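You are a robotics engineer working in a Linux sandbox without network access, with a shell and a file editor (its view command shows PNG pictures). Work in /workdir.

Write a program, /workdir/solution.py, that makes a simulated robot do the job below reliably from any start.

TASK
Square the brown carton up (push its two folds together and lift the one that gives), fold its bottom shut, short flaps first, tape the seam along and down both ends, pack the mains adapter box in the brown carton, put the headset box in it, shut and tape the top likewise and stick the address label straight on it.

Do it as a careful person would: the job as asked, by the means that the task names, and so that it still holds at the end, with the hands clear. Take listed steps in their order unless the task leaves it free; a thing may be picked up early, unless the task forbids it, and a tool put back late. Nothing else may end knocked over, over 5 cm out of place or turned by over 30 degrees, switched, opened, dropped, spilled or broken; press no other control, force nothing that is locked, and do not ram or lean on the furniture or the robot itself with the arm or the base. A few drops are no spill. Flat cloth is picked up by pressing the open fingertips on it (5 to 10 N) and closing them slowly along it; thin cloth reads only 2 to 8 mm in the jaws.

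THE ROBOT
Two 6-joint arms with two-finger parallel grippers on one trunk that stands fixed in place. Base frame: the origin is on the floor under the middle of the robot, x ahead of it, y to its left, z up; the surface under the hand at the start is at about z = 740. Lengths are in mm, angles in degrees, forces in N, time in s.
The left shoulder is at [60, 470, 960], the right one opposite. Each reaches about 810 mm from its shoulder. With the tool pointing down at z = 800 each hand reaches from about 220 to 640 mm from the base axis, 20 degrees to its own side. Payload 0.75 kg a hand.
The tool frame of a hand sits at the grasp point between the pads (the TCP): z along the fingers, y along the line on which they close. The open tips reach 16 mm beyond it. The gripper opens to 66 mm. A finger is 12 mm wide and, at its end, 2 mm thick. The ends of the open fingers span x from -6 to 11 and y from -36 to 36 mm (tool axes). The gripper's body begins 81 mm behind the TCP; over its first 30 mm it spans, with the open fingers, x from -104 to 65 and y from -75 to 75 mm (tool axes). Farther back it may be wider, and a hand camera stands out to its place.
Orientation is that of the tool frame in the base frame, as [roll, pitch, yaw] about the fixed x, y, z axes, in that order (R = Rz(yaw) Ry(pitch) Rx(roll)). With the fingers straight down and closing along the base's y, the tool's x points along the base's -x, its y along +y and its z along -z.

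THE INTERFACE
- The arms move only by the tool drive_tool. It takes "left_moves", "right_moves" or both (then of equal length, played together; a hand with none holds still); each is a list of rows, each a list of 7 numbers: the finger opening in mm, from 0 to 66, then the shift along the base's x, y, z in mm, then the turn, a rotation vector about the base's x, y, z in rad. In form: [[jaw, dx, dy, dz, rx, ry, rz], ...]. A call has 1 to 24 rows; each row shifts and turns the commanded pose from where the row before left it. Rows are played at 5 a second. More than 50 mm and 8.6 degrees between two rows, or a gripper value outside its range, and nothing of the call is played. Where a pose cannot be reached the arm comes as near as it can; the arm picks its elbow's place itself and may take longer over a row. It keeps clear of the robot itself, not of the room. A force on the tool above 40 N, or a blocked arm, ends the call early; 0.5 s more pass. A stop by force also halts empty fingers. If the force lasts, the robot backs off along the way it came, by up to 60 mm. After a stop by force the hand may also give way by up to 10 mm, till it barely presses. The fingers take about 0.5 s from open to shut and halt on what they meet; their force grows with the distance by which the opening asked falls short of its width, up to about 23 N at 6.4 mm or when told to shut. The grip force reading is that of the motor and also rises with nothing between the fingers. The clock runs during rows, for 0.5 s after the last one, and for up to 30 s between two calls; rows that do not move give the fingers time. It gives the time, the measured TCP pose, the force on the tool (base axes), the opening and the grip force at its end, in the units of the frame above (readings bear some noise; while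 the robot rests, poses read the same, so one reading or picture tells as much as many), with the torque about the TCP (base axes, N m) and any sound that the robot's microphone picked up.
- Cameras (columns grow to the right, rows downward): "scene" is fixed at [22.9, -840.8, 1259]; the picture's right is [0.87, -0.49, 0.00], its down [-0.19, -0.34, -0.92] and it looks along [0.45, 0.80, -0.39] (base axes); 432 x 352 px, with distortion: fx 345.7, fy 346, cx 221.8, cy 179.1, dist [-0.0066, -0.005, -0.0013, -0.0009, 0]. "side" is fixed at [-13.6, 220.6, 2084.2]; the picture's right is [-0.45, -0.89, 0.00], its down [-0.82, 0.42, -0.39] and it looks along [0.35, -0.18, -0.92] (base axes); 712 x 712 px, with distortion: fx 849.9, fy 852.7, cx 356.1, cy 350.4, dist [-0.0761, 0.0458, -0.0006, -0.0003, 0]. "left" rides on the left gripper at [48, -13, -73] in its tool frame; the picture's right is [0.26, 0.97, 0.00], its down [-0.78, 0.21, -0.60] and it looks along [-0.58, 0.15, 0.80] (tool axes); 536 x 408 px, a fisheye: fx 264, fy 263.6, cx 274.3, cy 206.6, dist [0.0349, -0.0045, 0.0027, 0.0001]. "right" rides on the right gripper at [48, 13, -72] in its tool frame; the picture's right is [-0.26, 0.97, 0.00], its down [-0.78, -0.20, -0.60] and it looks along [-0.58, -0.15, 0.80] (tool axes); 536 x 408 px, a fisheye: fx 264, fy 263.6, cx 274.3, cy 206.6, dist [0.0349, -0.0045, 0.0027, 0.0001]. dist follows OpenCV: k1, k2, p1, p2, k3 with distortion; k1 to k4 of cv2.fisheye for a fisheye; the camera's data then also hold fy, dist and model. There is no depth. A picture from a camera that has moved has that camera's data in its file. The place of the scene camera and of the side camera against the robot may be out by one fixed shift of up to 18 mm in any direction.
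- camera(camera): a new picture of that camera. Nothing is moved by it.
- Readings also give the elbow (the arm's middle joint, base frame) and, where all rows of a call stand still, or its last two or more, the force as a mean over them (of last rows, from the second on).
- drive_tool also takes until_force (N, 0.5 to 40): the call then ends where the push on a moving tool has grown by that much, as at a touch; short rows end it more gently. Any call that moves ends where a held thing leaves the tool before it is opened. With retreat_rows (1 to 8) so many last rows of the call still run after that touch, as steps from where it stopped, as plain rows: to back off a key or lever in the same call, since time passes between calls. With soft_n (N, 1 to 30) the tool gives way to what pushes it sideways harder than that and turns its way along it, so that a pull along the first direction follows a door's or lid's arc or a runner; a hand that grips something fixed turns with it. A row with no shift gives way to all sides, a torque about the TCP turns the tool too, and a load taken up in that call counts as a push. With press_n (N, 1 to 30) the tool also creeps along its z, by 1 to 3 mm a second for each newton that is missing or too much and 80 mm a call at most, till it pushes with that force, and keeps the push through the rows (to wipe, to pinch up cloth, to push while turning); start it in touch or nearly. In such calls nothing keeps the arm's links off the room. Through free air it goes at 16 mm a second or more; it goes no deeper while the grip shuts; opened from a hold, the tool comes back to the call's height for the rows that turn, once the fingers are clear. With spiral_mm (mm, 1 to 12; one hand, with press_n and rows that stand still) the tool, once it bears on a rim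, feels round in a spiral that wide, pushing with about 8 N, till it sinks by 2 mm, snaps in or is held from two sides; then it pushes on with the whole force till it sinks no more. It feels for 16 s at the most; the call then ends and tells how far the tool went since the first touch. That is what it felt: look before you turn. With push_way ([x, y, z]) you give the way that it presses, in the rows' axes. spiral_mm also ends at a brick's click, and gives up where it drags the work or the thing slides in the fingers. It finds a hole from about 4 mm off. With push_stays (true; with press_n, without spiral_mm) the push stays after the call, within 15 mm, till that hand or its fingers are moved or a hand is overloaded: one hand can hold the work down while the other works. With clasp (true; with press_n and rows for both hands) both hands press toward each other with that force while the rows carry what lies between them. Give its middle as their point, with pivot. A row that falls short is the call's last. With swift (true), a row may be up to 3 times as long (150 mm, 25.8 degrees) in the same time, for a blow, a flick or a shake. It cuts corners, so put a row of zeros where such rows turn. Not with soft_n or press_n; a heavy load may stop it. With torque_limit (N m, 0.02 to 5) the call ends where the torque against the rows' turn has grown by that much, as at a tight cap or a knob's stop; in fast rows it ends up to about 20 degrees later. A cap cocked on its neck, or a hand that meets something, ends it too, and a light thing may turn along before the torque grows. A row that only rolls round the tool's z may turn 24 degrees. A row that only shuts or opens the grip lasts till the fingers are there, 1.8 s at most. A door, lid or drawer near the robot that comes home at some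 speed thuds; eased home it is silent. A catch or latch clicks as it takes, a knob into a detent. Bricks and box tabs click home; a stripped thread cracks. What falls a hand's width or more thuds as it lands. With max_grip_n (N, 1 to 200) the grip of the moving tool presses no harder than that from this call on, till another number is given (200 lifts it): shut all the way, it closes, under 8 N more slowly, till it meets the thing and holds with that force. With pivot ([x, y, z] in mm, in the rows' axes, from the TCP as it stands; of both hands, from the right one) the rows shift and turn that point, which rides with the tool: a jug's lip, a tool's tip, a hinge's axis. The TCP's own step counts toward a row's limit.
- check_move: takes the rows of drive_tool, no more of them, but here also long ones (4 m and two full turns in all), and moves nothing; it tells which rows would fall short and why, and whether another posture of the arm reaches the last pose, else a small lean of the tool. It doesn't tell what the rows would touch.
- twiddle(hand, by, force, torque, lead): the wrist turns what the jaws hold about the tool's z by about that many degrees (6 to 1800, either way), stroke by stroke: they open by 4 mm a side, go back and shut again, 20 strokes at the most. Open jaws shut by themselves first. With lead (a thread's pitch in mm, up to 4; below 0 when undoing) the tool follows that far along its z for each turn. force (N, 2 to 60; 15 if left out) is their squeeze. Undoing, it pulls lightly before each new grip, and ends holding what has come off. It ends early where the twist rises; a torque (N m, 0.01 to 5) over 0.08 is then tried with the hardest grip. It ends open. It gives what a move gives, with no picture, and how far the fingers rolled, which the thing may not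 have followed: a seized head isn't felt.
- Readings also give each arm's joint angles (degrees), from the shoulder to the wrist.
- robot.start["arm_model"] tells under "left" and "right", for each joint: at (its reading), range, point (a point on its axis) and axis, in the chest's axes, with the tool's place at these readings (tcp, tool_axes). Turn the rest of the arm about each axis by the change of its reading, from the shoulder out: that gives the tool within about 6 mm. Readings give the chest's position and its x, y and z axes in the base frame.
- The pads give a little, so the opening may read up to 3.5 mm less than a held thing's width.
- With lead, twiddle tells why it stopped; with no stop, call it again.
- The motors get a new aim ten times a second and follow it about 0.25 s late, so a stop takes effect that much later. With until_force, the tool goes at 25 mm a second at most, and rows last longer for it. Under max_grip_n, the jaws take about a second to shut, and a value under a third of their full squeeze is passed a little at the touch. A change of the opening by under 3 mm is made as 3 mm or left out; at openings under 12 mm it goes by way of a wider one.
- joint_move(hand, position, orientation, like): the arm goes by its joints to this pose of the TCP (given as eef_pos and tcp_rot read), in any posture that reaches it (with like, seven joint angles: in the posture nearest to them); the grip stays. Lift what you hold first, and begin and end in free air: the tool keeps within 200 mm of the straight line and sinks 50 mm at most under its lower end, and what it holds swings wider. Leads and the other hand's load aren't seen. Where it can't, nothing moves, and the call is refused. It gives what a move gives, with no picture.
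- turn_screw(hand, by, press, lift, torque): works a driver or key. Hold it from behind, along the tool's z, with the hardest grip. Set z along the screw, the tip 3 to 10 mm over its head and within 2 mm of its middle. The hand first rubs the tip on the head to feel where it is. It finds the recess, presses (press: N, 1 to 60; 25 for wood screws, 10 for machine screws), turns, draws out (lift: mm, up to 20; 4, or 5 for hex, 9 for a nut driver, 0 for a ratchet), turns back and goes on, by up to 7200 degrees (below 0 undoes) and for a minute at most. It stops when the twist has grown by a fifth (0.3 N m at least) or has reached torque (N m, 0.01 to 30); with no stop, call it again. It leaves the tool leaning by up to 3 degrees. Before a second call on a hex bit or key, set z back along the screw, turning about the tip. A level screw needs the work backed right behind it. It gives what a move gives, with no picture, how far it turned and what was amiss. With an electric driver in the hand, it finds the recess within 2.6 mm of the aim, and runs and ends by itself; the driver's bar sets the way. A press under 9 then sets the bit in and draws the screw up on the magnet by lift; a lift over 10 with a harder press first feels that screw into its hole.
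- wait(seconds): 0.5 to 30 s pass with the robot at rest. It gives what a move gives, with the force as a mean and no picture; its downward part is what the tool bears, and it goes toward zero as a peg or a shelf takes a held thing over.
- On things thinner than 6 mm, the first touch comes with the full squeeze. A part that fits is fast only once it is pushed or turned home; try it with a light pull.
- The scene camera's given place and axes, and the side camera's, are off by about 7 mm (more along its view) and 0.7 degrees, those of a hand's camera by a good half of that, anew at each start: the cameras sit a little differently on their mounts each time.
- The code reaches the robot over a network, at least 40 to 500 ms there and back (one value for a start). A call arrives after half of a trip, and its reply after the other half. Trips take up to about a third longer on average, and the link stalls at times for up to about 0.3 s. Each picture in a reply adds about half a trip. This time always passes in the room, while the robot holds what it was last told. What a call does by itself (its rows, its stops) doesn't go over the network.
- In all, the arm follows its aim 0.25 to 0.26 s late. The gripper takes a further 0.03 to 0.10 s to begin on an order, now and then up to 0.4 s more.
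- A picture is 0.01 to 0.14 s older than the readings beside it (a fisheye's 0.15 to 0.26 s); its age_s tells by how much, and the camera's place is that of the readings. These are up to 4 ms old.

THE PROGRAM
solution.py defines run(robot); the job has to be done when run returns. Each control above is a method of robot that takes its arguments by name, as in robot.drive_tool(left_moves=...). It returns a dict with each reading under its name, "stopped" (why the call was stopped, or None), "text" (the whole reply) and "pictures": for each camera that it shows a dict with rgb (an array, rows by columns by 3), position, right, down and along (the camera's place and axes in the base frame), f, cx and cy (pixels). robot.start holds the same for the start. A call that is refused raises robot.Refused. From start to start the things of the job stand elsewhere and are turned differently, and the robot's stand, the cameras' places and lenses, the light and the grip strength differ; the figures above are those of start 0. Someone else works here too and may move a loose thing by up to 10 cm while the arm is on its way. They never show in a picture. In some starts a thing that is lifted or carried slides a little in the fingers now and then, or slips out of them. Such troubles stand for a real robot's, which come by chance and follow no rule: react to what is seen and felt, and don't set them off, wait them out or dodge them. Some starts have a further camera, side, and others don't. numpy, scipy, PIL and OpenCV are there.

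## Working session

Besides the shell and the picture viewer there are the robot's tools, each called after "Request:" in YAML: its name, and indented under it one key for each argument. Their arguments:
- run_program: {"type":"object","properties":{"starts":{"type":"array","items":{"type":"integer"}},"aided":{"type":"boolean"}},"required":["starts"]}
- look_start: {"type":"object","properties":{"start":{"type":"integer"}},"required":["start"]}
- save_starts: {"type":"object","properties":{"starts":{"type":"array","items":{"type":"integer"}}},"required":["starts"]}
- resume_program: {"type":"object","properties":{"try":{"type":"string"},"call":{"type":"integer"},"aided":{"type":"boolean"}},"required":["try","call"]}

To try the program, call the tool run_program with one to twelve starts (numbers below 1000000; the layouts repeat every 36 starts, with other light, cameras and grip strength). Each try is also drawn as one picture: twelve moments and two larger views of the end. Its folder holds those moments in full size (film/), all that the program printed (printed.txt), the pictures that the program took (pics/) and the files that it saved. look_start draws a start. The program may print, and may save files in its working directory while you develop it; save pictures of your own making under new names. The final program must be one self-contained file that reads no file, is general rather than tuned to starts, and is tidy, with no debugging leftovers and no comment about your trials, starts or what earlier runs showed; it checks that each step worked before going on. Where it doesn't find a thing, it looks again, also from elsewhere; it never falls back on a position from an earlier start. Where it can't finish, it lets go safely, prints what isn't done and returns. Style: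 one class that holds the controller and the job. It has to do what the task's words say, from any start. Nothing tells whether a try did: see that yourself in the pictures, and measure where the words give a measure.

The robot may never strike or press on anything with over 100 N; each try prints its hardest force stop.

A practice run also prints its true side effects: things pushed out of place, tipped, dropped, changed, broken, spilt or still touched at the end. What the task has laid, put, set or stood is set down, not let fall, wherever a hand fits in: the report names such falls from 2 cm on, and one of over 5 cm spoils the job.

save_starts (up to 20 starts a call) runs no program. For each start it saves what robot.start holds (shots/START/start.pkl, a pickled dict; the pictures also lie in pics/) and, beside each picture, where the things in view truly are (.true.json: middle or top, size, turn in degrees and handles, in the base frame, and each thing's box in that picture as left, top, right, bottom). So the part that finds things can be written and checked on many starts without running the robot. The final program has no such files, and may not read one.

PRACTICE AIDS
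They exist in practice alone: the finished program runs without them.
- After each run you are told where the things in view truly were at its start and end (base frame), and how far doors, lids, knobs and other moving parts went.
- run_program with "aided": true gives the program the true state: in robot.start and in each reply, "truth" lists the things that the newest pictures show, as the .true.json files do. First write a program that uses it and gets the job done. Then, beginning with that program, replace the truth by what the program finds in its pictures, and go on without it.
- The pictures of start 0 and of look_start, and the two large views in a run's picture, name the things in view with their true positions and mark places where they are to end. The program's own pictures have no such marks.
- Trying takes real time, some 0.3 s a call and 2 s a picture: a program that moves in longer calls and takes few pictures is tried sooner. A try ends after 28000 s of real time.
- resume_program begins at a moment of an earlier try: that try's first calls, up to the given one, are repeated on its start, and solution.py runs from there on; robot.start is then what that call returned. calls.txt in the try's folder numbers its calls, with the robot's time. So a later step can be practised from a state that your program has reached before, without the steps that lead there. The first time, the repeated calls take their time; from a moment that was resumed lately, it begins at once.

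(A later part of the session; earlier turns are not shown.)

```bash
cd /workdir; ls; ls tools; cat solution.py
```

```text
pics
runs
shots
solution.py
start0
tools
view
__pycache__
cal_005_start17.pkl
cal_005_start24.pkl
dev.py
dev_old.py
dry.py
e1.py
e2.py
e3.py
film.py
geo.py
gun.py
job.py
kfit.py
lib0.py
rect.py
servo.py
show.py
sq.py
v.py
import sys; sys.path.insert(0,'/workdir/tools')
from job import *
def run(robot):
    d=Job(robot,load=('048','top')); d.see('top'); r=d.roller
    def st(t,*c): d.pic('side',*c,tag=t); d.gun_state(t); print('   ',d.angles()[:-20])
    d.go(left=[d.holdlong(-45,10),d.holdlong(-70,50,30)]); st('a'); d.jgo(left=d.aside(50)); d.go(left=[d.aside(10),d.aside(-32)],step=10); d.say('aside'); st('b','left'); d.ck('aside')
    d.go(right=r(0,0,62),step=8); st('c'); d.go(right=r(-70,0,56),step=8); st('d'); d.ck('mid')
    d.go(right=r(-135,0,56),step=8); st('e'); d.go(right=r(-175,-40,58),step=8); st('f','scene'); d.ck('over')
    for g in (70,82,94,106): d.go(right=r(-177,-42,g),turn=4); st('g%d'%g)
    d.go(right=r(-200,20,90)); st('h','scene')
```

```bash
cd /workdir; cat tools/dev.py tools/sq.py tools/gun.py tools/job.py
```

```text
import numpy as np, cv2, pickle, os, json
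from scipy.spatial.transform import Rotation as Rot
np.set_printoptions(precision=1,suppress=True,linewidth=200)
A=lambda *a: np.array(a,float)
X,Y,Z=np.eye(3)
def rot(axis,deg): return Rot.from_rotvec(np.asarray(axis,float)/np.linalg.norm(axis)*np.radians(deg)).as_matrix()
def unit(v): v=np.asarray(v,float); return v/np.linalg.norm(v)
def frame(z,y):
    z=unit(z); y=unit(np.asarray(y,float)-z*np.dot(y,z)); return np.column_stack([np.cross(y,z),y,z])
def frame_x(z,x):
    z=unit(z); x=unit(np.asarray(x,float)-z*np.dot(x,z)); return np.column_stack([x,np.cross(z,x),z])
DOWN=np.diag([-1.,1,-1])
SH={'left':A(60,470,960),'right':A(60,-470,960)}
SG={'left':-1,'right':1}
LO=A(-175,-104,2,-175,-105,-175); HI=A(175,70,178,175,126,175)
def fk(h,q,full=False):
    s=SG[h]; R1=rot(Z,s*q[0]); el=SH[h]+R1@rot(Y,q[1])@A(60,0,300)
    R3=R1@rot(Y,q[1]+q[2]); w=el+R3[:,2]*300
    R=R3@rot(Z,s*q[3])@rot(Y,q[4])@rot(Z,s*q[5]); p=w+R[:,2]*199.7
    return (p,R,el,w) if full else (p,R)
def ik(h,p,R,like=None,both=False):
    s=SG[h]; w=p-R[:,2]*199.7-SH[h]; az=np.degrees(np.arctan2(w[1],w[0])); r=np.hypot(w[0],w[1]); d=np.linalg.norm(w); a=305.94;b=300
    if d>a+b: return None
    base=np.degrees(np.arctan2(r,w[2])); al=np.degrees(np.arccos((a*a+d*d-b*b)/(2*a*d))); be=np.degrees(np.arccos((b*b+d*d-a*a)/(2*b*d)))
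    q2=base-al-11.31; q3=base+be-q2
    M=(rot(Z,az)@rot(Y,q2+q3)).T@R; out=[]
    for sg in (1,-1):
        q5=sg*np.degrees(np.arccos(np.clip(M[2,2],-1,1))); q4=np.degrees(np.arctan2(sg*M[1,2],sg*M[0,2])); q6=np.degrees(np.arctan2(sg*M[2,1],-sg*M[2,0]))
        out.append(A(s*az,q2,q3,s*q4,q5,s*q6))
    if both: return out
    if like is None: return out[0]
    return min(out,key=lambda q:np.abs(q-like).sum())
def margin(q): return -99 if q is None else float(np.minimum(q-LO,HI-q).min())
def project(c,P):
    P=np.atleast_2d(P)-c['position']; x=P@c['right']; y=P@c['down']; z=P@c['along']; k=c['dist']
    if c['model']=='fisheye':
        r=np.hypot(x,y)+1e-9; t=np.arctan2(r,z); t2=t*t; td=t*(1+t2*(k[0]+t2*(k[1]+t2*(k[2]+t2*k[3])))); u,v=x/r*td,y/r*td
    else:
        x=x/z;y=y/z; r2=x*x+y*y; g=1+r2*(k[0]+r2*(k[1]+r2*k[4])); u=x*g+2*k[2]*x*y+k[3]*(r2+2*x*x); v=y*g+k[2]*(r2+2*y*y)+2*k[3]*x*y
    return np.stack([c['cx']+c['f']*u,c['cy']+c['fy']*v],-1)
def rays(c,uv):
    uv=np.atleast_2d(uv).astype(float); u=(uv[:,0]-c['cx'])/c['f']; v=(uv[:,1]-c['cy'])/c['fy']; k=c['dist']
    if c['model']=='fisheye':
        td=np.hypot(u,v)+1e-9; t=td.copy()
        for _ in range(8): t2=t*t; t=td/(1+t2*(k[0]+t2*(k[1]+t2*(k[2]+t2*k[3]))))
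        d=np.stack([u/td*np.sin(t),v/td*np.sin(t),np.cos(t)],-1)
    else:
        x,y=u.copy(),v.copy()
        for _ in range(8):
            r2=x*x+y*y; g=1+r2*(k[0]+r2*(k[1]+r2*k[4])); x,y=(u-2*k[2]*x*y-k[3]*(r2+2*x*x))/g,(v-k[2]*(r2+2*y*y)-2*k[3]*x*y)/g
        d=np.stack([x,y,np.ones_like(x)],-1); d/=np.linalg.norm(d,axis=1)[:,None]
    return d@np.array([c['right'],c['down'],c['along']])
def onplane(c,uv,z):
    d=rays(c,uv); return c['position']+d*((z-c['position'][2])/d[:,2])[:,None]
def ortho(c,x0,x1,y0,y1,z,res=1.):
    xs=np.arange(x1,x0,-res); ys=np.arange(y1,y0,-res); XX,YY=np.meshgrid(xs,ys,indexing='ij')
    P=np.stack([XX,YY,np.full_like(XX,z)],-1).reshape(-1,3); uv=project(c,P); uv[(P-c['position'])@c['along']<1]=-9
    return cv2.remap(c['rgb'],uv.reshape(*XX.shape,2).astype(np.float32),None,cv2.INTER_CUBIC)
def watchdog(limit):
    import threading,sys
    def end(): print('WATCHDOG'); sys.stdout.flush(); os._exit(3)
    t=threading.Timer(limit,end); t.daemon=True; t.start()
OFF17={'left':A(.95,-.03,.32,-.84,-2.1,2.24),'right':A(.49,-.11,.22,-4.19,1.65,-.78)}
def slerp(Ra,Rb,t): return Rot.from_rotvec(Rot.from_matrix(Rb@Ra.T).as_rotvec()*t).as_matrix()@Ra
def grav(h,q):
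    p,R,el,w=fk(h,q,True); s=SG[h]; R1=rot(Z,s*q[0]); R3=R1@rot(Y,q[1]+q[2]); R4=R3@rot(Z,s*q[3])
    ax=[s*Z,R1[:,1],R1[:,1],s*R3[:,2],R4[:,1],s*R[:,2]]; pt=[SH[h],SH[h],el,w,w,w]; c=w+R[:,2]*80
    return np.array([sum(m*np.cross(P-pt[j],-Z)@ax[j]/100 for m,P,jm in((1.,el,1),(.6,w,2),(.9,c,5)) if j<=jm) for j in range(6)])
def jac(h,q):
    p,R,el,w=fk(h,q,True); s=SG[h]; R1=rot(Z,s*q[0]); R3=R1@rot(Y,q[1]+q[2]); R4=R3@rot(Z,s*q[3])
    ax=[s*Z,R1[:,1],R1[:,1],s*R3[:,2],R4[:,1],s*R[:,2]]; pt=[SH[h],SH[h],el,w,w,w]
    return np.array([np.r_[np.cross(a,p-c)/1000,a] for a,c in zip(ax,pt)]).T
def servo(h,q,lean):
    G=grav(h,q); return lean*(A(.32,.2,.28,.15,.15,.33)+abs(G)*A(0,.058,.055,0,0,0))-G*A(0,.13,.12,.6,.6,0)
def rotvec(R): return Rot.from_matrix(R).as_rotvec()
def angle(R): return np.degrees(np.linalg.norm(rotvec(R)))
class Dev:
    def __init__(s,robot,off=None,limit=420,load=None):
        watchdog(limit)
        s.robot=robot; s.r=robot.start; s.cq={}; s.jaw={}; s.T={}; s.n=0; s.off=off or {h:np.zeros(6) for h in SH}
        s.sent={}; s.lean={h:np.zeros(6) for h in SH}; s.bias={h:np.zeros(6) for h in SH}
        if load:
            import glob
            S=pickle.load(open(glob.glob('/workdir/runs/%s*/ck_%s.pkl'%load)[0],'rb')); s.__dict__.update(S); s.take(robot.start); return
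        s.take(robot.start)
        for h in SH: s.sync(h); s.jaw[h]=66. if s.r[h+'_finger_gap']>62 else 0.
    def ck(s,name):
        pickle.dump({k:v for k,v in s.__dict__.items() if k not in('robot','r')},open('ck_%s.pkl'%name,'wb')); print('ck',name,'t=%.1f'%s.r['time_s'])
    def take(s,r):
        if 'left_eef_pos' in r: s.r=r
        for t in r.get('truth') or []: s.T[t['name'].replace('brown carton ','').replace('brown ','')]=t
    def sync(s,h):
        s.cq[h]=q=s.q(h); s.lean[h]=np.zeros(6); s.bias[h]=np.zeros(6); s.sent[h]=fk(h,q-s.off[h]+servo(h,q,0))
    def q(s,h): return np.delete(A(*s.r[h+'_joint angles']),2)+s.off[h]
    def pose(s,h): return fk(h,s.q(h))
    def cmd(s,h): return fk(h,s.cq[h])
    def force(s,h): return A(*s.r[h+'_ft_force'])
    def pic(s,*cams,tag=''):
        out=[]
        for c in cams:
            r=s.robot.camera(camera=c); s.take(r); p=r['pictures'][c]; out.append(p)
            s.n+=1; pickle.dump(dict(p=p,r={k:v for k,v in s.r.items() if k not in('pictures','truth')},T=dict(s.T),cam=c),open(f'p{s.n:03d}_{tag}_{c}.pkl','wb'))
        return out
    def go(s,left=None,right=None,step=30,turn=6,**kw):
        W={h:w for h,w in (('left',left),('right',right)) if w is not None}
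        W={h:(w if isinstance(w,list) else [w]) for h,w in W.items()}
        cur={h:s.cmd(h) for h in W}; Q={h:[(s.cq[h],s.jaw[h])] for h in W}
        for i in range(len(next(iter(W.values())))):
            D={}; J={}
            for h in W:
                w=tuple(W[h][i])+(None,)*3; p=cur[h][0] if w[0] is None else np.asarray(w[0],float); R=cur[h][1] if w[1] is None else w[1]
                J[h]=Q[h][-1][1] if w[2] is None else float(w[2]); D[h]=(cur[h],(p,R)); cur[h]=(p,R)
            n=max(1,*[int(np.ceil(max(np.linalg.norm(b[0]-a[0])/min(step,34),angle(b[1]@a[1].T)/min(turn,7))-1e-6)) for a,b in D.values()])
            for h,(a,b) in D.items():
                for t in np.arange(1,n+1)/n:
                    q=ik(h,a[0]+(b[0]-a[0])*t,slerp(a[1],b[1],t),Q[h][-1][0])
                    if q is None or margin(q-s.off[h])<0 or np.abs(q-Q[h][-1][0]).max()>60: raise RuntimeError(f'{h} unreachable wp{i} t{t:.2f} {b[0]} q={q} from {Q[h][-1][0]}')
                    Q[h].append((q,J[h]))
        return s.play({h:Q[h][1:] for h in W},**kw)
    def jgo(s,left=None,right=None,like={},**kw):
        W={h:w for h,w in (('left',left),('right',right)) if w is not None}; T={h:ik(h,w[0],w[1],like.get(h,s.cq[h])) for h,w in W.items()}
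        for n in range(1,200):
            Q={h:[s.cq[h]+(T[h]-s.cq[h])*t for t in np.arange(n+1)/n] for h in W}; P=[[fk(h,q) for q in Q[h]] for h in W]
            if all(np.linalg.norm(b[0]-a[0])<34 and angle(b[1]@a[1].T)<7 for p in P for a,b in zip(p,p[1:])) and max(np.abs(T[h]-s.cq[h]).max() for h in W)/n<9: break
        return s.play({h:[(q,s.jaw[h] if len(W[h])<3 or W[h][2] is None else float(W[h][2])) for q in Q[h][1:]] for h in W},**kw)
    def play(s,Q,**kw):
        N=len(next(iter(Q.values())))
        for i in range(0,N,24):
            rows={h:[] for h in Q}
            for h in Q:
                for q,jaw in Q[h][i:i+24]:
                    s.lean[h]=np.clip(s.lean[h]+(q-s.cq[h])/.1,-1,1); s.cq[h]=q; s.jaw[h]=jaw
                    p,R=fk(h,q-s.off[h]+s.bias[h]+servo(h,q,s.lean[h])); p0,R0=s.sent[h]; v=rotvec(R@R0.T); v*=min(1,.149/(np.linalg.norm(v)+1e-9)); dp=(p-p0)*min(1,49.5/(np.linalg.norm(p-p0)+1e-9))
                    rows[h].append([jaw,*map(float,dp),*map(float,v)]); s.sent[h]=p0+dp,Rot.from_rotvec(v).as_matrix()@R0
            r=s.robot.drive_tool(**{h+'_moves':rows[h] for h in Q},**kw); s.take(r)
            with open('servo.log','ab') as f: pickle.dump({h:(s.cq[h],ik(h,*s.sent[h],s.cq[h])+s.off[h],s.q(h),s.force(h),A(*r[h+'_torque'])) for h in Q},f)
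            extra={k:v for k,v in r.items() if k not in s.robot.start and k!='truth' and 'joints allow' not in k and 'mean force' not in k}
            if r['stopped'] or extra: print('  !',str(r['stopped'] or extra)[:170])
            if r['stopped'] or any('out of reach' in k for k in extra):
                for h in Q: s.sync(h)
                return r['stopped'] or 'short'
    def one(s,h,*w,**kw): return s.go(**{h:list(w[0]) if isinstance(w[0],list) else w},**kw)
    def by(s,h,d,jaw=None,**kw): return s.go(**{h:(s.cmd(h)[0]+np.asarray(d,float),None,jaw)},**kw)
    def trim(s,*hs):
        for h in hs:
            e=s.cq[h]-s.q(h); e[abs(e)<.12]=0; s.bias[h]=s.bias[h]+e; s.lean[h]=np.where(e!=0,np.sign(e),s.lean[h])
        s.play({h:[(s.cq[h],s.jaw[h])] for h in hs})
    def grip(s,h,jaw,**kw): return s.go(**{h:[(None,None,jaw)]*3},**kw)
    def wait(s,t): s.take(s.robot.wait(seconds=t))
    def jm(s,h,p=None,R=None,like=None):
        q=s.cq[h] if p is None else ik(h,p,R,s.cq[h] if like is None else like); s.lean[h]=np.clip((q-s.cq[h])/.1,-1,1); s.bias[h]=np.zeros(6)
        qc=q-s.off[h]+servo(h,q,s.lean[h]); s.sent[h]=p,R=fk(h,qc)
        r=s.robot.joint_move(hand=h,position=[float(v) for v in p],orientation=[float(v) for v in Rot.from_matrix(R).as_euler('xyz',degrees=True)],like=[float(v) for v in np.insert(qc,2,0)]); s.take(r); s.cq[h]=q
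        if r['stopped']: print('  !',r['stopped'])
    def say(s,tag,hands=('left','right')):
        o=f"{tag} t={s.r['time_s']:.0f}"
        for h in hands:
            p,R=s.pose(h); o+=f" |{h[0]} {p.round().astype(int)} e{(p-s.cmd(h)[0]).round().astype(int)} F{s.force(h).round().astype(int)} g{s.r[h+'_finger_gap']:.0f}"
        print(o)
    def angles(s):
        g=lambda n:'%4s'%(int(s.T[n]['now']) if n in s.T else '?'); c=s.T['carton']
        return f"c{A(*c['centre']).astype(int)} yaw{c['yaw']:.0f} tilt{c['tilt']} walls"+''.join(g(n+' wall') for n in('left','back','right'))+' botFBLR'+''.join(g(n+' bottom flap') for n in('front','back','left','right'))+' top'+''.join(g(n+' top flap') for n in('front','back','left','right'))
from dev import *
def runno(): return int(os.path.basename(os.getcwd()).split('_')[0])
def hand(e,tilt,mode='o'):
    z=np.sin(np.radians(tilt))*e-np.cos(np.radians(tilt))*Z
    R=frame_x(z,-e); P=np.array([(11,0,16),(-1,0,16),(-6,0,3)])@R.T
    return R,(66 if mode=='o' else 0),e*(P@e).max()+Z*P[:,2].min()
class Sq:
    def __init__(s,d,lt=15,rt=25):
        s.d=d; c=d.T['carton']; s.e=e=rot(Z,c['yaw'])@X; s.n=rot(Z,90)@e; s.c=A(*c['centre'][:2],740); s.L=s.c-112*e; s.F=s.c+262*e
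        s.RL,_,s.ol=hand(e,lt); s.RR,_,s.orr=hand(-e,rt)
    def pl(s,a,z): return (s.L+s.e*a+Z*z-s.ol,s.RL,66)
    def pr(s,a,z): return (s.F-s.e*a+Z*z-s.orr,s.RR,66)
    def arc(s,th,inn=0,dn=0):
        t=np.radians(th); return s.pr(152-152*np.cos(t)+inn,152*np.sin(t)-dn)
    def pop(s):
        d=s.d; pl,pr=s.pl,s.pr
        d.go(left=pl(-12,60),right=pr(-12,60),step=40,turn=8); d.go(left=pl(-12,8),right=pr(-12,8),step=15)
        s.zl=zl=pl(0,8)[0][2]-d.pose('left')[0][2]+1; zr=pr(0,8)[0][2]-d.pose('right')[0][2]+1
        d.go(left=pl(-12,zl),right=pr(-12,zr)); d.go(left=pl(14,zl),right=pr(14,zr),step=5)
        d.go(right=pr(20,45),step=8)
        for a in range(26,62,6):
            if d.T['left wall']['now']>8: break
            if d.go(left=pl(8+a/2,zl),right=pr(a,45),step=6): break
        d.go(left=[pl(12,zl)]*4,right=[s.arc(t,14) for t in(30,40,50,60)],step=12)
    def setl(q,t):
        q.RL=frame_x(np.sin(np.radians(t))*q.e-np.cos(np.radians(t))*Z,-q.n); P=np.array([(5,2,16),(5,-2,16)])@q.RL.T; q.ol=q.e*(P@q.e).max()+Z*P[:,2].min()
        q.pl=lambda a,z:(q.L+q.e*a+Z*z-q.ol,q.RL,0)
    def edge(q,th,tilt,inn=0,dn=0):
        t=np.radians(th); R=hand(-q.e,tilt)[0]; F=q.c+q.e*(107+146*np.cos(t)+3)+Z*(3.5+146*np.sin(t)+3)
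        return (F-q.e*inn-Z*dn-R@A(-12,0,-12),R,66)
def pointing(az,down,up='h'):
    z=rot(Z,az)@rot(Y,down)@X
    return frame_x(z,-Z if up=='h' else Z)
def C(d,n): return A(*d.T[n]['centre'])
def stage1(d):
    q=Sq(d,25,20); q.setl(25); q.pop()
    q.setl(34); d.go(left=q.pl(11,q.zl+1),right=q.arc(76,10,4),step=8); print(d.angles())
    d.go(left=[q.pl(8,q.zl+1),q.pl(3,q.zl+1),q.pl(0,q.zl+1),q.pl(-8,10)],right=[q.arc(65,4),q.arc(50,0),q.arc(40,-4),q.arc(28,-30,-20)],step=8)
    d.go(left=q.pl(-60,200),right=q.arc(40,-40,-110),step=40); return q
def standup(d,q,to=A(400,-110,0)):
    d.pic('side'); print(d.angles())
    e,n=q.e,q.n; hinge=C(d,'back bottom flap')+37*n-45*e
    Rp=lambda a:frame_x(np.sin(np.radians(a))*n-np.cos(np.radians(a))*Z,e)
    z=Rp(45)[:,2]; p=hinge-75*n
    d.go(right=[(p-70*z+40*Z,Rp(45),66),(p-30*z,Rp(45),66),(p+8*z,Rp(45),66)],step=25,turn=8); d.say('in',['right'])
    arc=lambda a:hinge+64*(-np.cos(np.radians(a))*n+np.sin(np.radians(a))*Z)
    d.go(right=[(arc(5),None,40),(arc(15),None,25),(arc(30),None,12),(arc(45),None,0),(arc(45),None,0)],step=8); d.say('pinch',['right']); print(d.angles())
    d.go(right=[(hinge-50*n+140*Z,Rp(35)),(A(to[0]-30,to[1],995),Rp(0)),(A(to[0],to[1],1000),Rp(-15))],step=20,turn=5); d.pic('side','scene'); print(d.angles())
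    d.go(right=(A(to[0],to[1],975),Rp(-15)),step=8); d.say('down',['right']); print(d.angles())
    d.go(right=[(None,None,20),(None,None,40),(None,None,66)]); d.by('right',A(10,0,60)); d.by('right',A(-40,-120,30)); d.pic('side','scene'); print(d.angles())
def standup(d,q,to=A(400,-60,0),yawin=20,side=1):
    d.pic('side'); print(d.angles())
    e,n=q.e,q.n; th=np.radians(d.T['left wall']['now']); c=C(d,'carton'); L=c-110*e
    F=c+e*(107+146*np.cos(th)+3)+Z*(146*np.sin(th)+3)
    # carton frame K: columns (toward L, toward bottom, normal)
    def K(g): a=-np.cos(np.radians(g))*e-np.sin(np.radians(g))*Z; return np.column_stack([a,-n,np.cross(a,-n)])
    G=frame_x(A(np.cos(np.radians(yawin)),-np.sin(np.radians(yawin)),0),side*Y); g0=A(14,15,0)
    P=lambda F,K_,back=0:(F+K_@(g0-back*G[:,2]),K_@G)
    d.go(right=[(P(F,K(30),70)[0]+60*Z,K(30)@G,66),P(F,K(30),50),P(F,K(30))],step=25,turn=8); d.say('in',['right']); print(d.q('right'))
    Fl=lambda g:L+370*(np.cos(np.radians(g))*e+np.sin(np.radians(g))*Z)
    d.go(right=[P(F+10*Z,K(28))+(30,),P(Fl(17)-8*e,K(24))+(0,),P(Fl(20),K(20)),P(Fl(20),K(20))],step=10); d.say('pinch',['right']); print(d.angles())
    a=Y; K1=np.column_stack([a,Z,np.cross(a,Z)]); F1=to-185*a+865*Z
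    d.go(right=[P(Fl(20)+80*Z,K(5)),P(F1+110*Z,slerp(K(5),K1,.5)),P(F1+60*Z,K1)],step=20,turn=6); d.pic('side','scene'); print(d.angles(),d.q('right'))
    d.go(right=P(F1-3*Z,K1),step=8); d.say('down',['right']); print(d.angles())
    d.go(right=[(None,None,15),(None,None,25),(None,None,40),(None,None,66)]); d.go(right=[P(F1,K1,60),P(F1+100*Z,K1,80)]); d.pic('side','scene'); print(d.angles())
class Sleeve:
    def __init__(s,d):
        s.d=d; f,b=C(d,'carton'),C(d,'back wall'); s.c=(f+b)/2; s.c[2]=0; s.th=d.T['left wall']['now']
        s.az=np.degrees(np.arctan2(*(b-f)[1::-1]))-s.th
    def pinch(s,h,th,az,c=None,up=0,jaw=None,tilt=30,off=35):
        c=s.c if c is None else c; sg=1 if h=='left' else -1; e=rot(Z,az)@X; dl=rot(Z,az+th)@X
        z=sg*dl*np.sin(np.radians(tilt))-Z*np.cos(np.radians(tilt))
        return (c-sg*108*e+sg*off*dl+Z*975-z*up,frame_x(z,-sg*dl*s.fs[h]),jaw)
    fs={'left':1,'right':1}
    def both(s,W,**kw): return s.d.go(**{h:[s.pinch(h,*w[:2],**w[2]) for w in W] for h in SH},**kw)
TIP=A(5,0,16)
def tip(p,R,jaw=None,pt=TIP): return (p-R@pt,R,jaw)
def lean(v,deg): return unit(v)*np.sin(np.radians(deg))-Z*np.cos(np.radians(deg))
def sd(a): return np.sin(np.radians(a))
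def cd(a): return np.cos(np.radians(a))
class Box:
    def __init__(s,d,z=916):
        s.d=d; f,b=C(d,'carton'),C(d,'back wall'); s.c=(f+b)/2; s.c[2]=z; s.th=d.T['left wall']['now']
        s.az=d.T['carton']['yaw']; s.e=rot(Z,s.az)@X; s.n=rot(Z,90)@s.e; s.dl=rot(Z,s.th)@s.e
    def P(s,a,b,z): return s.c+a*s.e+b*s.n+z*Z
def straddle(b,h,a,z,jaw,side=1,roll=35,tau=35,inn=48,W=73):
    sg=1 if h=='left' else -1
    R=rot(b.e,side*roll)@frame_x(lean(sg*b.e,tau),-sg*b.e); y=R[:,1]*np.sign(R[:,1]@b.n)*side
    return tip(b.P(-sg*(108-a),side*(W-inn),z)+y*(jaw/2+1),R,jaw)
def hold2(b,z,jaw=66,a=55,n=15,tau=35,roll=20):
    R=rot(b.e,roll)@frame_x(lean(b.e,tau),-b.n); y=R[:,1]*np.sign(R[:,1]@b.e)
    return tip(b.P(a,n,z)-y*(jaw/2+1),R,jaw)
from sq import *
ROLLER=A(141,-51,0)
def gunR(t,g):
    u=-(t*cd(g)+Z*sd(g)); w=np.cross(Z,t); return np.column_stack([u,np.cross(w,u),w])
def grasp(beta,u=-45,depth=2):
    return A(u,-14,-depth),frame_x(A(sd(beta),0,-cd(beta)),-X)
def gunpose(p,t,g,G,jaw=0):
    R=gunR(t,g); return (p+R@(G[0]-ROLLER),R@G[1],jaw)
BODY=np.array([(x,y,z) for x,y in((-110,0),(65,0),(0,75),(0,-75)) for z in(-75,-120)]+[(0,0,16),(0,0,-200)],float)
from gun import *
SIDE={'left':-1,'right':1}
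class Job(Dev):
    work=A(390,-70,0); az=-60
    def see(s,tag=''):
        s.pic('side','scene',tag=tag); f,b=C(s,'carton'),C(s,'back wall'); s.c=(f+b)/2; s.c[2]+=50
        yaw=s.T['carton']['yaw']; s.th=s.T['left wall']['now']; s.ang=(yaw+180)%180-180
        s.e=rot(Z,s.ang)@X; s.n_=rot(Z,90)@s.e; print(tag,s.angles())
    def P(s,a,b,z): return s.c+a*s.e+b*s.n_+z*Z
    def both(s,f,W,**kw): return s.go(**{h:[f(h,*w) for w in W] for h in SH},**kw)
    def rest(s,*hs):
        s.jgo(**{h:(A(300,-SIDE[h]*(260 if h=='left' else 340),1040),rot(Z,SIDE[h]*45)@DOWN,66) for h in hs},like={h:A(0,0,90,0,80,0) for h in hs})
    def square(s):
        s.see('lozenge')
        def pinch(h,c,az,th,up=0,jaw=None,out=0):
            g=SIDE[h]; e=rot(Z,az)@X; dl=rot(Z,az+th)@X; R=frame_x(lean(dl,30 if h=='left' else 0),-dl)
            return tip(A(c[0],c[1],959)+g*(110*e-(55 if g<0 else 42)*dl+out*np.cross(dl,Z))-R[:,2]*up,R,jaw)
        p=(s.c,s.ang,s.th); w=s.work
        s.jgo(**{h:pinch(h,*p,90,44,8) for h in SH}); s.both(pinch,[p+(45,44,8)]); s.both(pinch,[p+(0,44,8)],step=10); s.say('in'); s.both(pinch,[p+(0,20,2)]+[p+(0,0)]*3)
        s.both(pinch,[((s.c+w)/2,-90,50),(w,-90,90),(w+15*Y,-95,140)],turn=5); s.say('over'); print(s.angles())
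        s.both(pinch,[(w,-80,100),(w,s.az-4,72)],turn=5); print(s.angles())
        s.both(pinch,[(w,s.az-4,72,0,40)]*2+[(w,s.az-4,72,70)]); s.see('open'); s.ck('open')
    def short_flaps(s):
        c,th0,az0=s.c,s.th,s.ang
        def at(h,ph,jaw,tau=0,r=46,th=90,az=s.az,up=0,gap=None):
            g=SIDE[h]; e=rot(Z,az)@X; dl=rot(Z,az+th)@X; m=-g*np.cross(dl,Z); R=frame_x(lean(m,tau),-dl); y=R[:,1]*np.sign(R[:,1]@m)
            return tip(c+g*(110*e+8*dl)+(r*sd(ph)-2*cd(ph))*m+(r*cd(ph)+2*sd(ph)+up)*Z+y*(max(jaw,4) if gap is None else gap)/2,R,jaw)
        s.jgo(**{h:at(h,0,56,0,46,th0,az0,60,4) for h in SH}); s.both(at,[(0,56,0,46,th0,az0,0,4)],step=15)
        s.both(at,[(0,20,0,46,th0,az0,0,4)]+[(0,0,0,46,th0,az0)]*3); s.say('pinch')
        s.both(at,[(0,0,0,46,94)],turn=4); print(s.angles())
        s.both(at,[(6,0,-3),(14,0,-3),(22,8,0),(30,16,4),(38,24,10)],step=8); s.say('38'); print(s.angles())
        s.both(at,[(46,34,16,48),(55,44,22,50),(65,50,28,52)],step=8); s.say('65'); print(s.angles())
        s.both(at,[(p,50,34,54) for p in (80,95,110)],step=8); s.say('110'); print(s.angles())
        s.both(at,[(80,50,34,54),(55,50,30,56),(25,50,20,100)],step=15); s.see('short'); s.ck('short')
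    def onflap(s,side,a,ph,jaw,tau,sig,r=50,back=0,gap=None):
        m=-side*s.n_; k=-np.sign(sig)*s.e; R=rot(np.cross(Z,m),tau)@frame_x(lean(k,abs(sig)),-k); y=R[:,1]*np.sign(R[:,1]@m)
        return tip(s.P(a,side*75,3)+(r*sd(ph)-2*cd(ph))*m+(r*cd(ph)+2*sd(ph))*Z+y*(max(jaw,4) if gap is None else gap)/2-back*R[:,2],R,jaw)
    def long_flaps(s):
        e,n=s.e,s.n_
        def hold(z,jaw=64,a=50,back=0):
            R=rot(Z,-4)@rot(e,16)@frame_x(lean(-e,28),-n); y=R[:,1]*np.sign(R[:,1]@-e)
            return tip(s.P(-a,4,z)-y*(jaw/2+1)-back*R[:,2],R,jaw)
        def at(side,ph,jaw,tau,dz=0,r=50,back=0,gap=None):
            p,R,j=s.onflap(side,-84,ph,jaw,tau,-42,r,back,gap); return p+dz*Z,R,j
        def take(side):
            s.jgo(left=at(side,0,36,0,0,50,70,4)); s.go(left=at(side,0,36,0,0,50,0,4),step=15); s.go(left=[at(side,0,0,0)]*3)
        def finish(side):
            s.go(left=[at(side,52,0,50,-8),at(side,62,0,56,-13)],step=8); s.say('62'); print(s.angles())
            s.go(left=[at(side,70,10,50,-14),at(side,78,22,40,-15),at(side,86,32,28,-20),at(side,96,36,16,-24),at(side,98,36,12,-30)],step=8); s.say('96'); print(s.angles())
        press=lambda z:tip(s.P(25,42,z),frame_x(lean(-e,35),e),0)
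        take(1)
        s.jgo(right=hold(110,64,52)); s.go(right=hold(45,64,60)); s.go(right=[hold(25,64,56),hold(8),hold(-8,64,44),hold(-20,64,32)],step=8); s.say('hold'); print(s.angles())
        s.go(left=[at(1,p,0,p,-p/10) for p in (14,28,42)],step=8); s.say('far42'); print(s.angles())
        s.go(right=[hold(0,50,42,10),hold(5,50,42,90)],step=15); print(s.angles())
        s.go(right=hold(30,50,-60,120)); finish(1)
        s.jgo(right=press(110)); s.go(right=press(20)); s.go(right=press(-22),step=8)
        s.go(left=[at(1,80,36,12),at(1,70,36,0,40,50,70)]); s.see('far'); s.ck('far')
        take(-1); s.go(left=[at(-1,p,0,p,-p/10) for p in (14,28,42)],step=8); s.say('near42'); print(s.angles()); finish(-1)
        s.go(left=[at(-1,85,36,12),at(-1,60,36,12),at(-1,40,36,5,0,60),at(-1,30,50,0,0,85,30)],step=12); s.see('long'); s.ck('long')
        s.shut()
    def holdlong(s,a,z,b=0,jaw=66,sig=45):
        R=frame_x(lean(s.e,sig),-s.e); return tip(s.P(a,b,z),R,jaw)
    def shut(s,a=-45):
        s.go(left=[s.holdlong(a-30,110),s.holdlong(a,60)]); s.go(left=[s.holdlong(a,30),s.holdlong(a,0),s.holdlong(a,-25)],step=8); s.say('shut')
        s.by('right',A(0,0,45)); s.by('right',60*s.e-60*s.n_+20*Z); s.see('shut'); s.ck('shut')
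    def gun_state(s,tag):
        g=s.T['blue tape gun']; p,R=s.pose('right'); Rg=R@s.G[1].T; c=A(*g['centre']); h=A(*g['handles'][0]) if g.get('handles') else c
        loc=lambda v:s.G[0]+Rg.T@(v-p); r=p+Rg@(ROLLER-s.G[0])-s.c; u=Rg[:,0]
        print(tag,'t=%.0f'%s.r['time_s'],'ctr',loc(c).round(),'hdl',loc(h).round(),'roller',A(r@s.e,r@s.n_,r[2]).round(),'gam %.0f'%np.degrees(np.arctan2(-u[2],u@s.e)),'F',A(s.force('right')@s.e,s.force('right')@s.n_,s.force('right')[2]).round(),'M%.2f'%(A(*s.r['right_torque'])@s.n_),'g%.1f'%s.r['right_finger_gap'])
    def take_gun(s):
        g=s.T['blue tape gun']; c=A(*g['centre']); Rg=rot(Z,g['yaw']); s.home=c,Rg; G=grasp(0,-50,6)
        at=lambda up,jaw:(c+Rg@G[0]+up*Z,Rg@G[1],jaw)
        s.jgo(right=at(160,60),like={'right':A(0,0,90,0,80,0)}); s.go(right=at(40,60)); s.go(right=at(0,60),step=10); s.go(right=[at(0,0)]*4); s.G=G; s.gun_state('grip')
        s.go(right=at(30,0),step=10); s.go(right=at(170,0),step=25); s.pic('right','side'); s.gun_state('lift')
    def roller(s,a,z,g,b=0): return gunpose(s.P(a,b,z),-s.e,g,s.G)
    def regrip(s):
        s.pic('side','scene'); g=s.T['blue tape gun']; p,R=s.pose('right'); c=A(*g['centre']); d=R.T@(c-A(*g['handles'][0])); v=s.G[1][1]
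        Rg=frame(d,v)@frame(A(95,15,0),Y).T
        s.G=(Rg.T@(R.T@(p-c)),Rg.T); print('G',s.G[0],'beta %.0f'%np.degrees(np.arcsin(s.G[1][0,2])))
    def aside(s,z,a=-60,b=48):
        return tip(s.P(a,b,z),frame_x(lean(rot(Z,-55)@s.e,48),-Z)@rot(Z,300),0)
```

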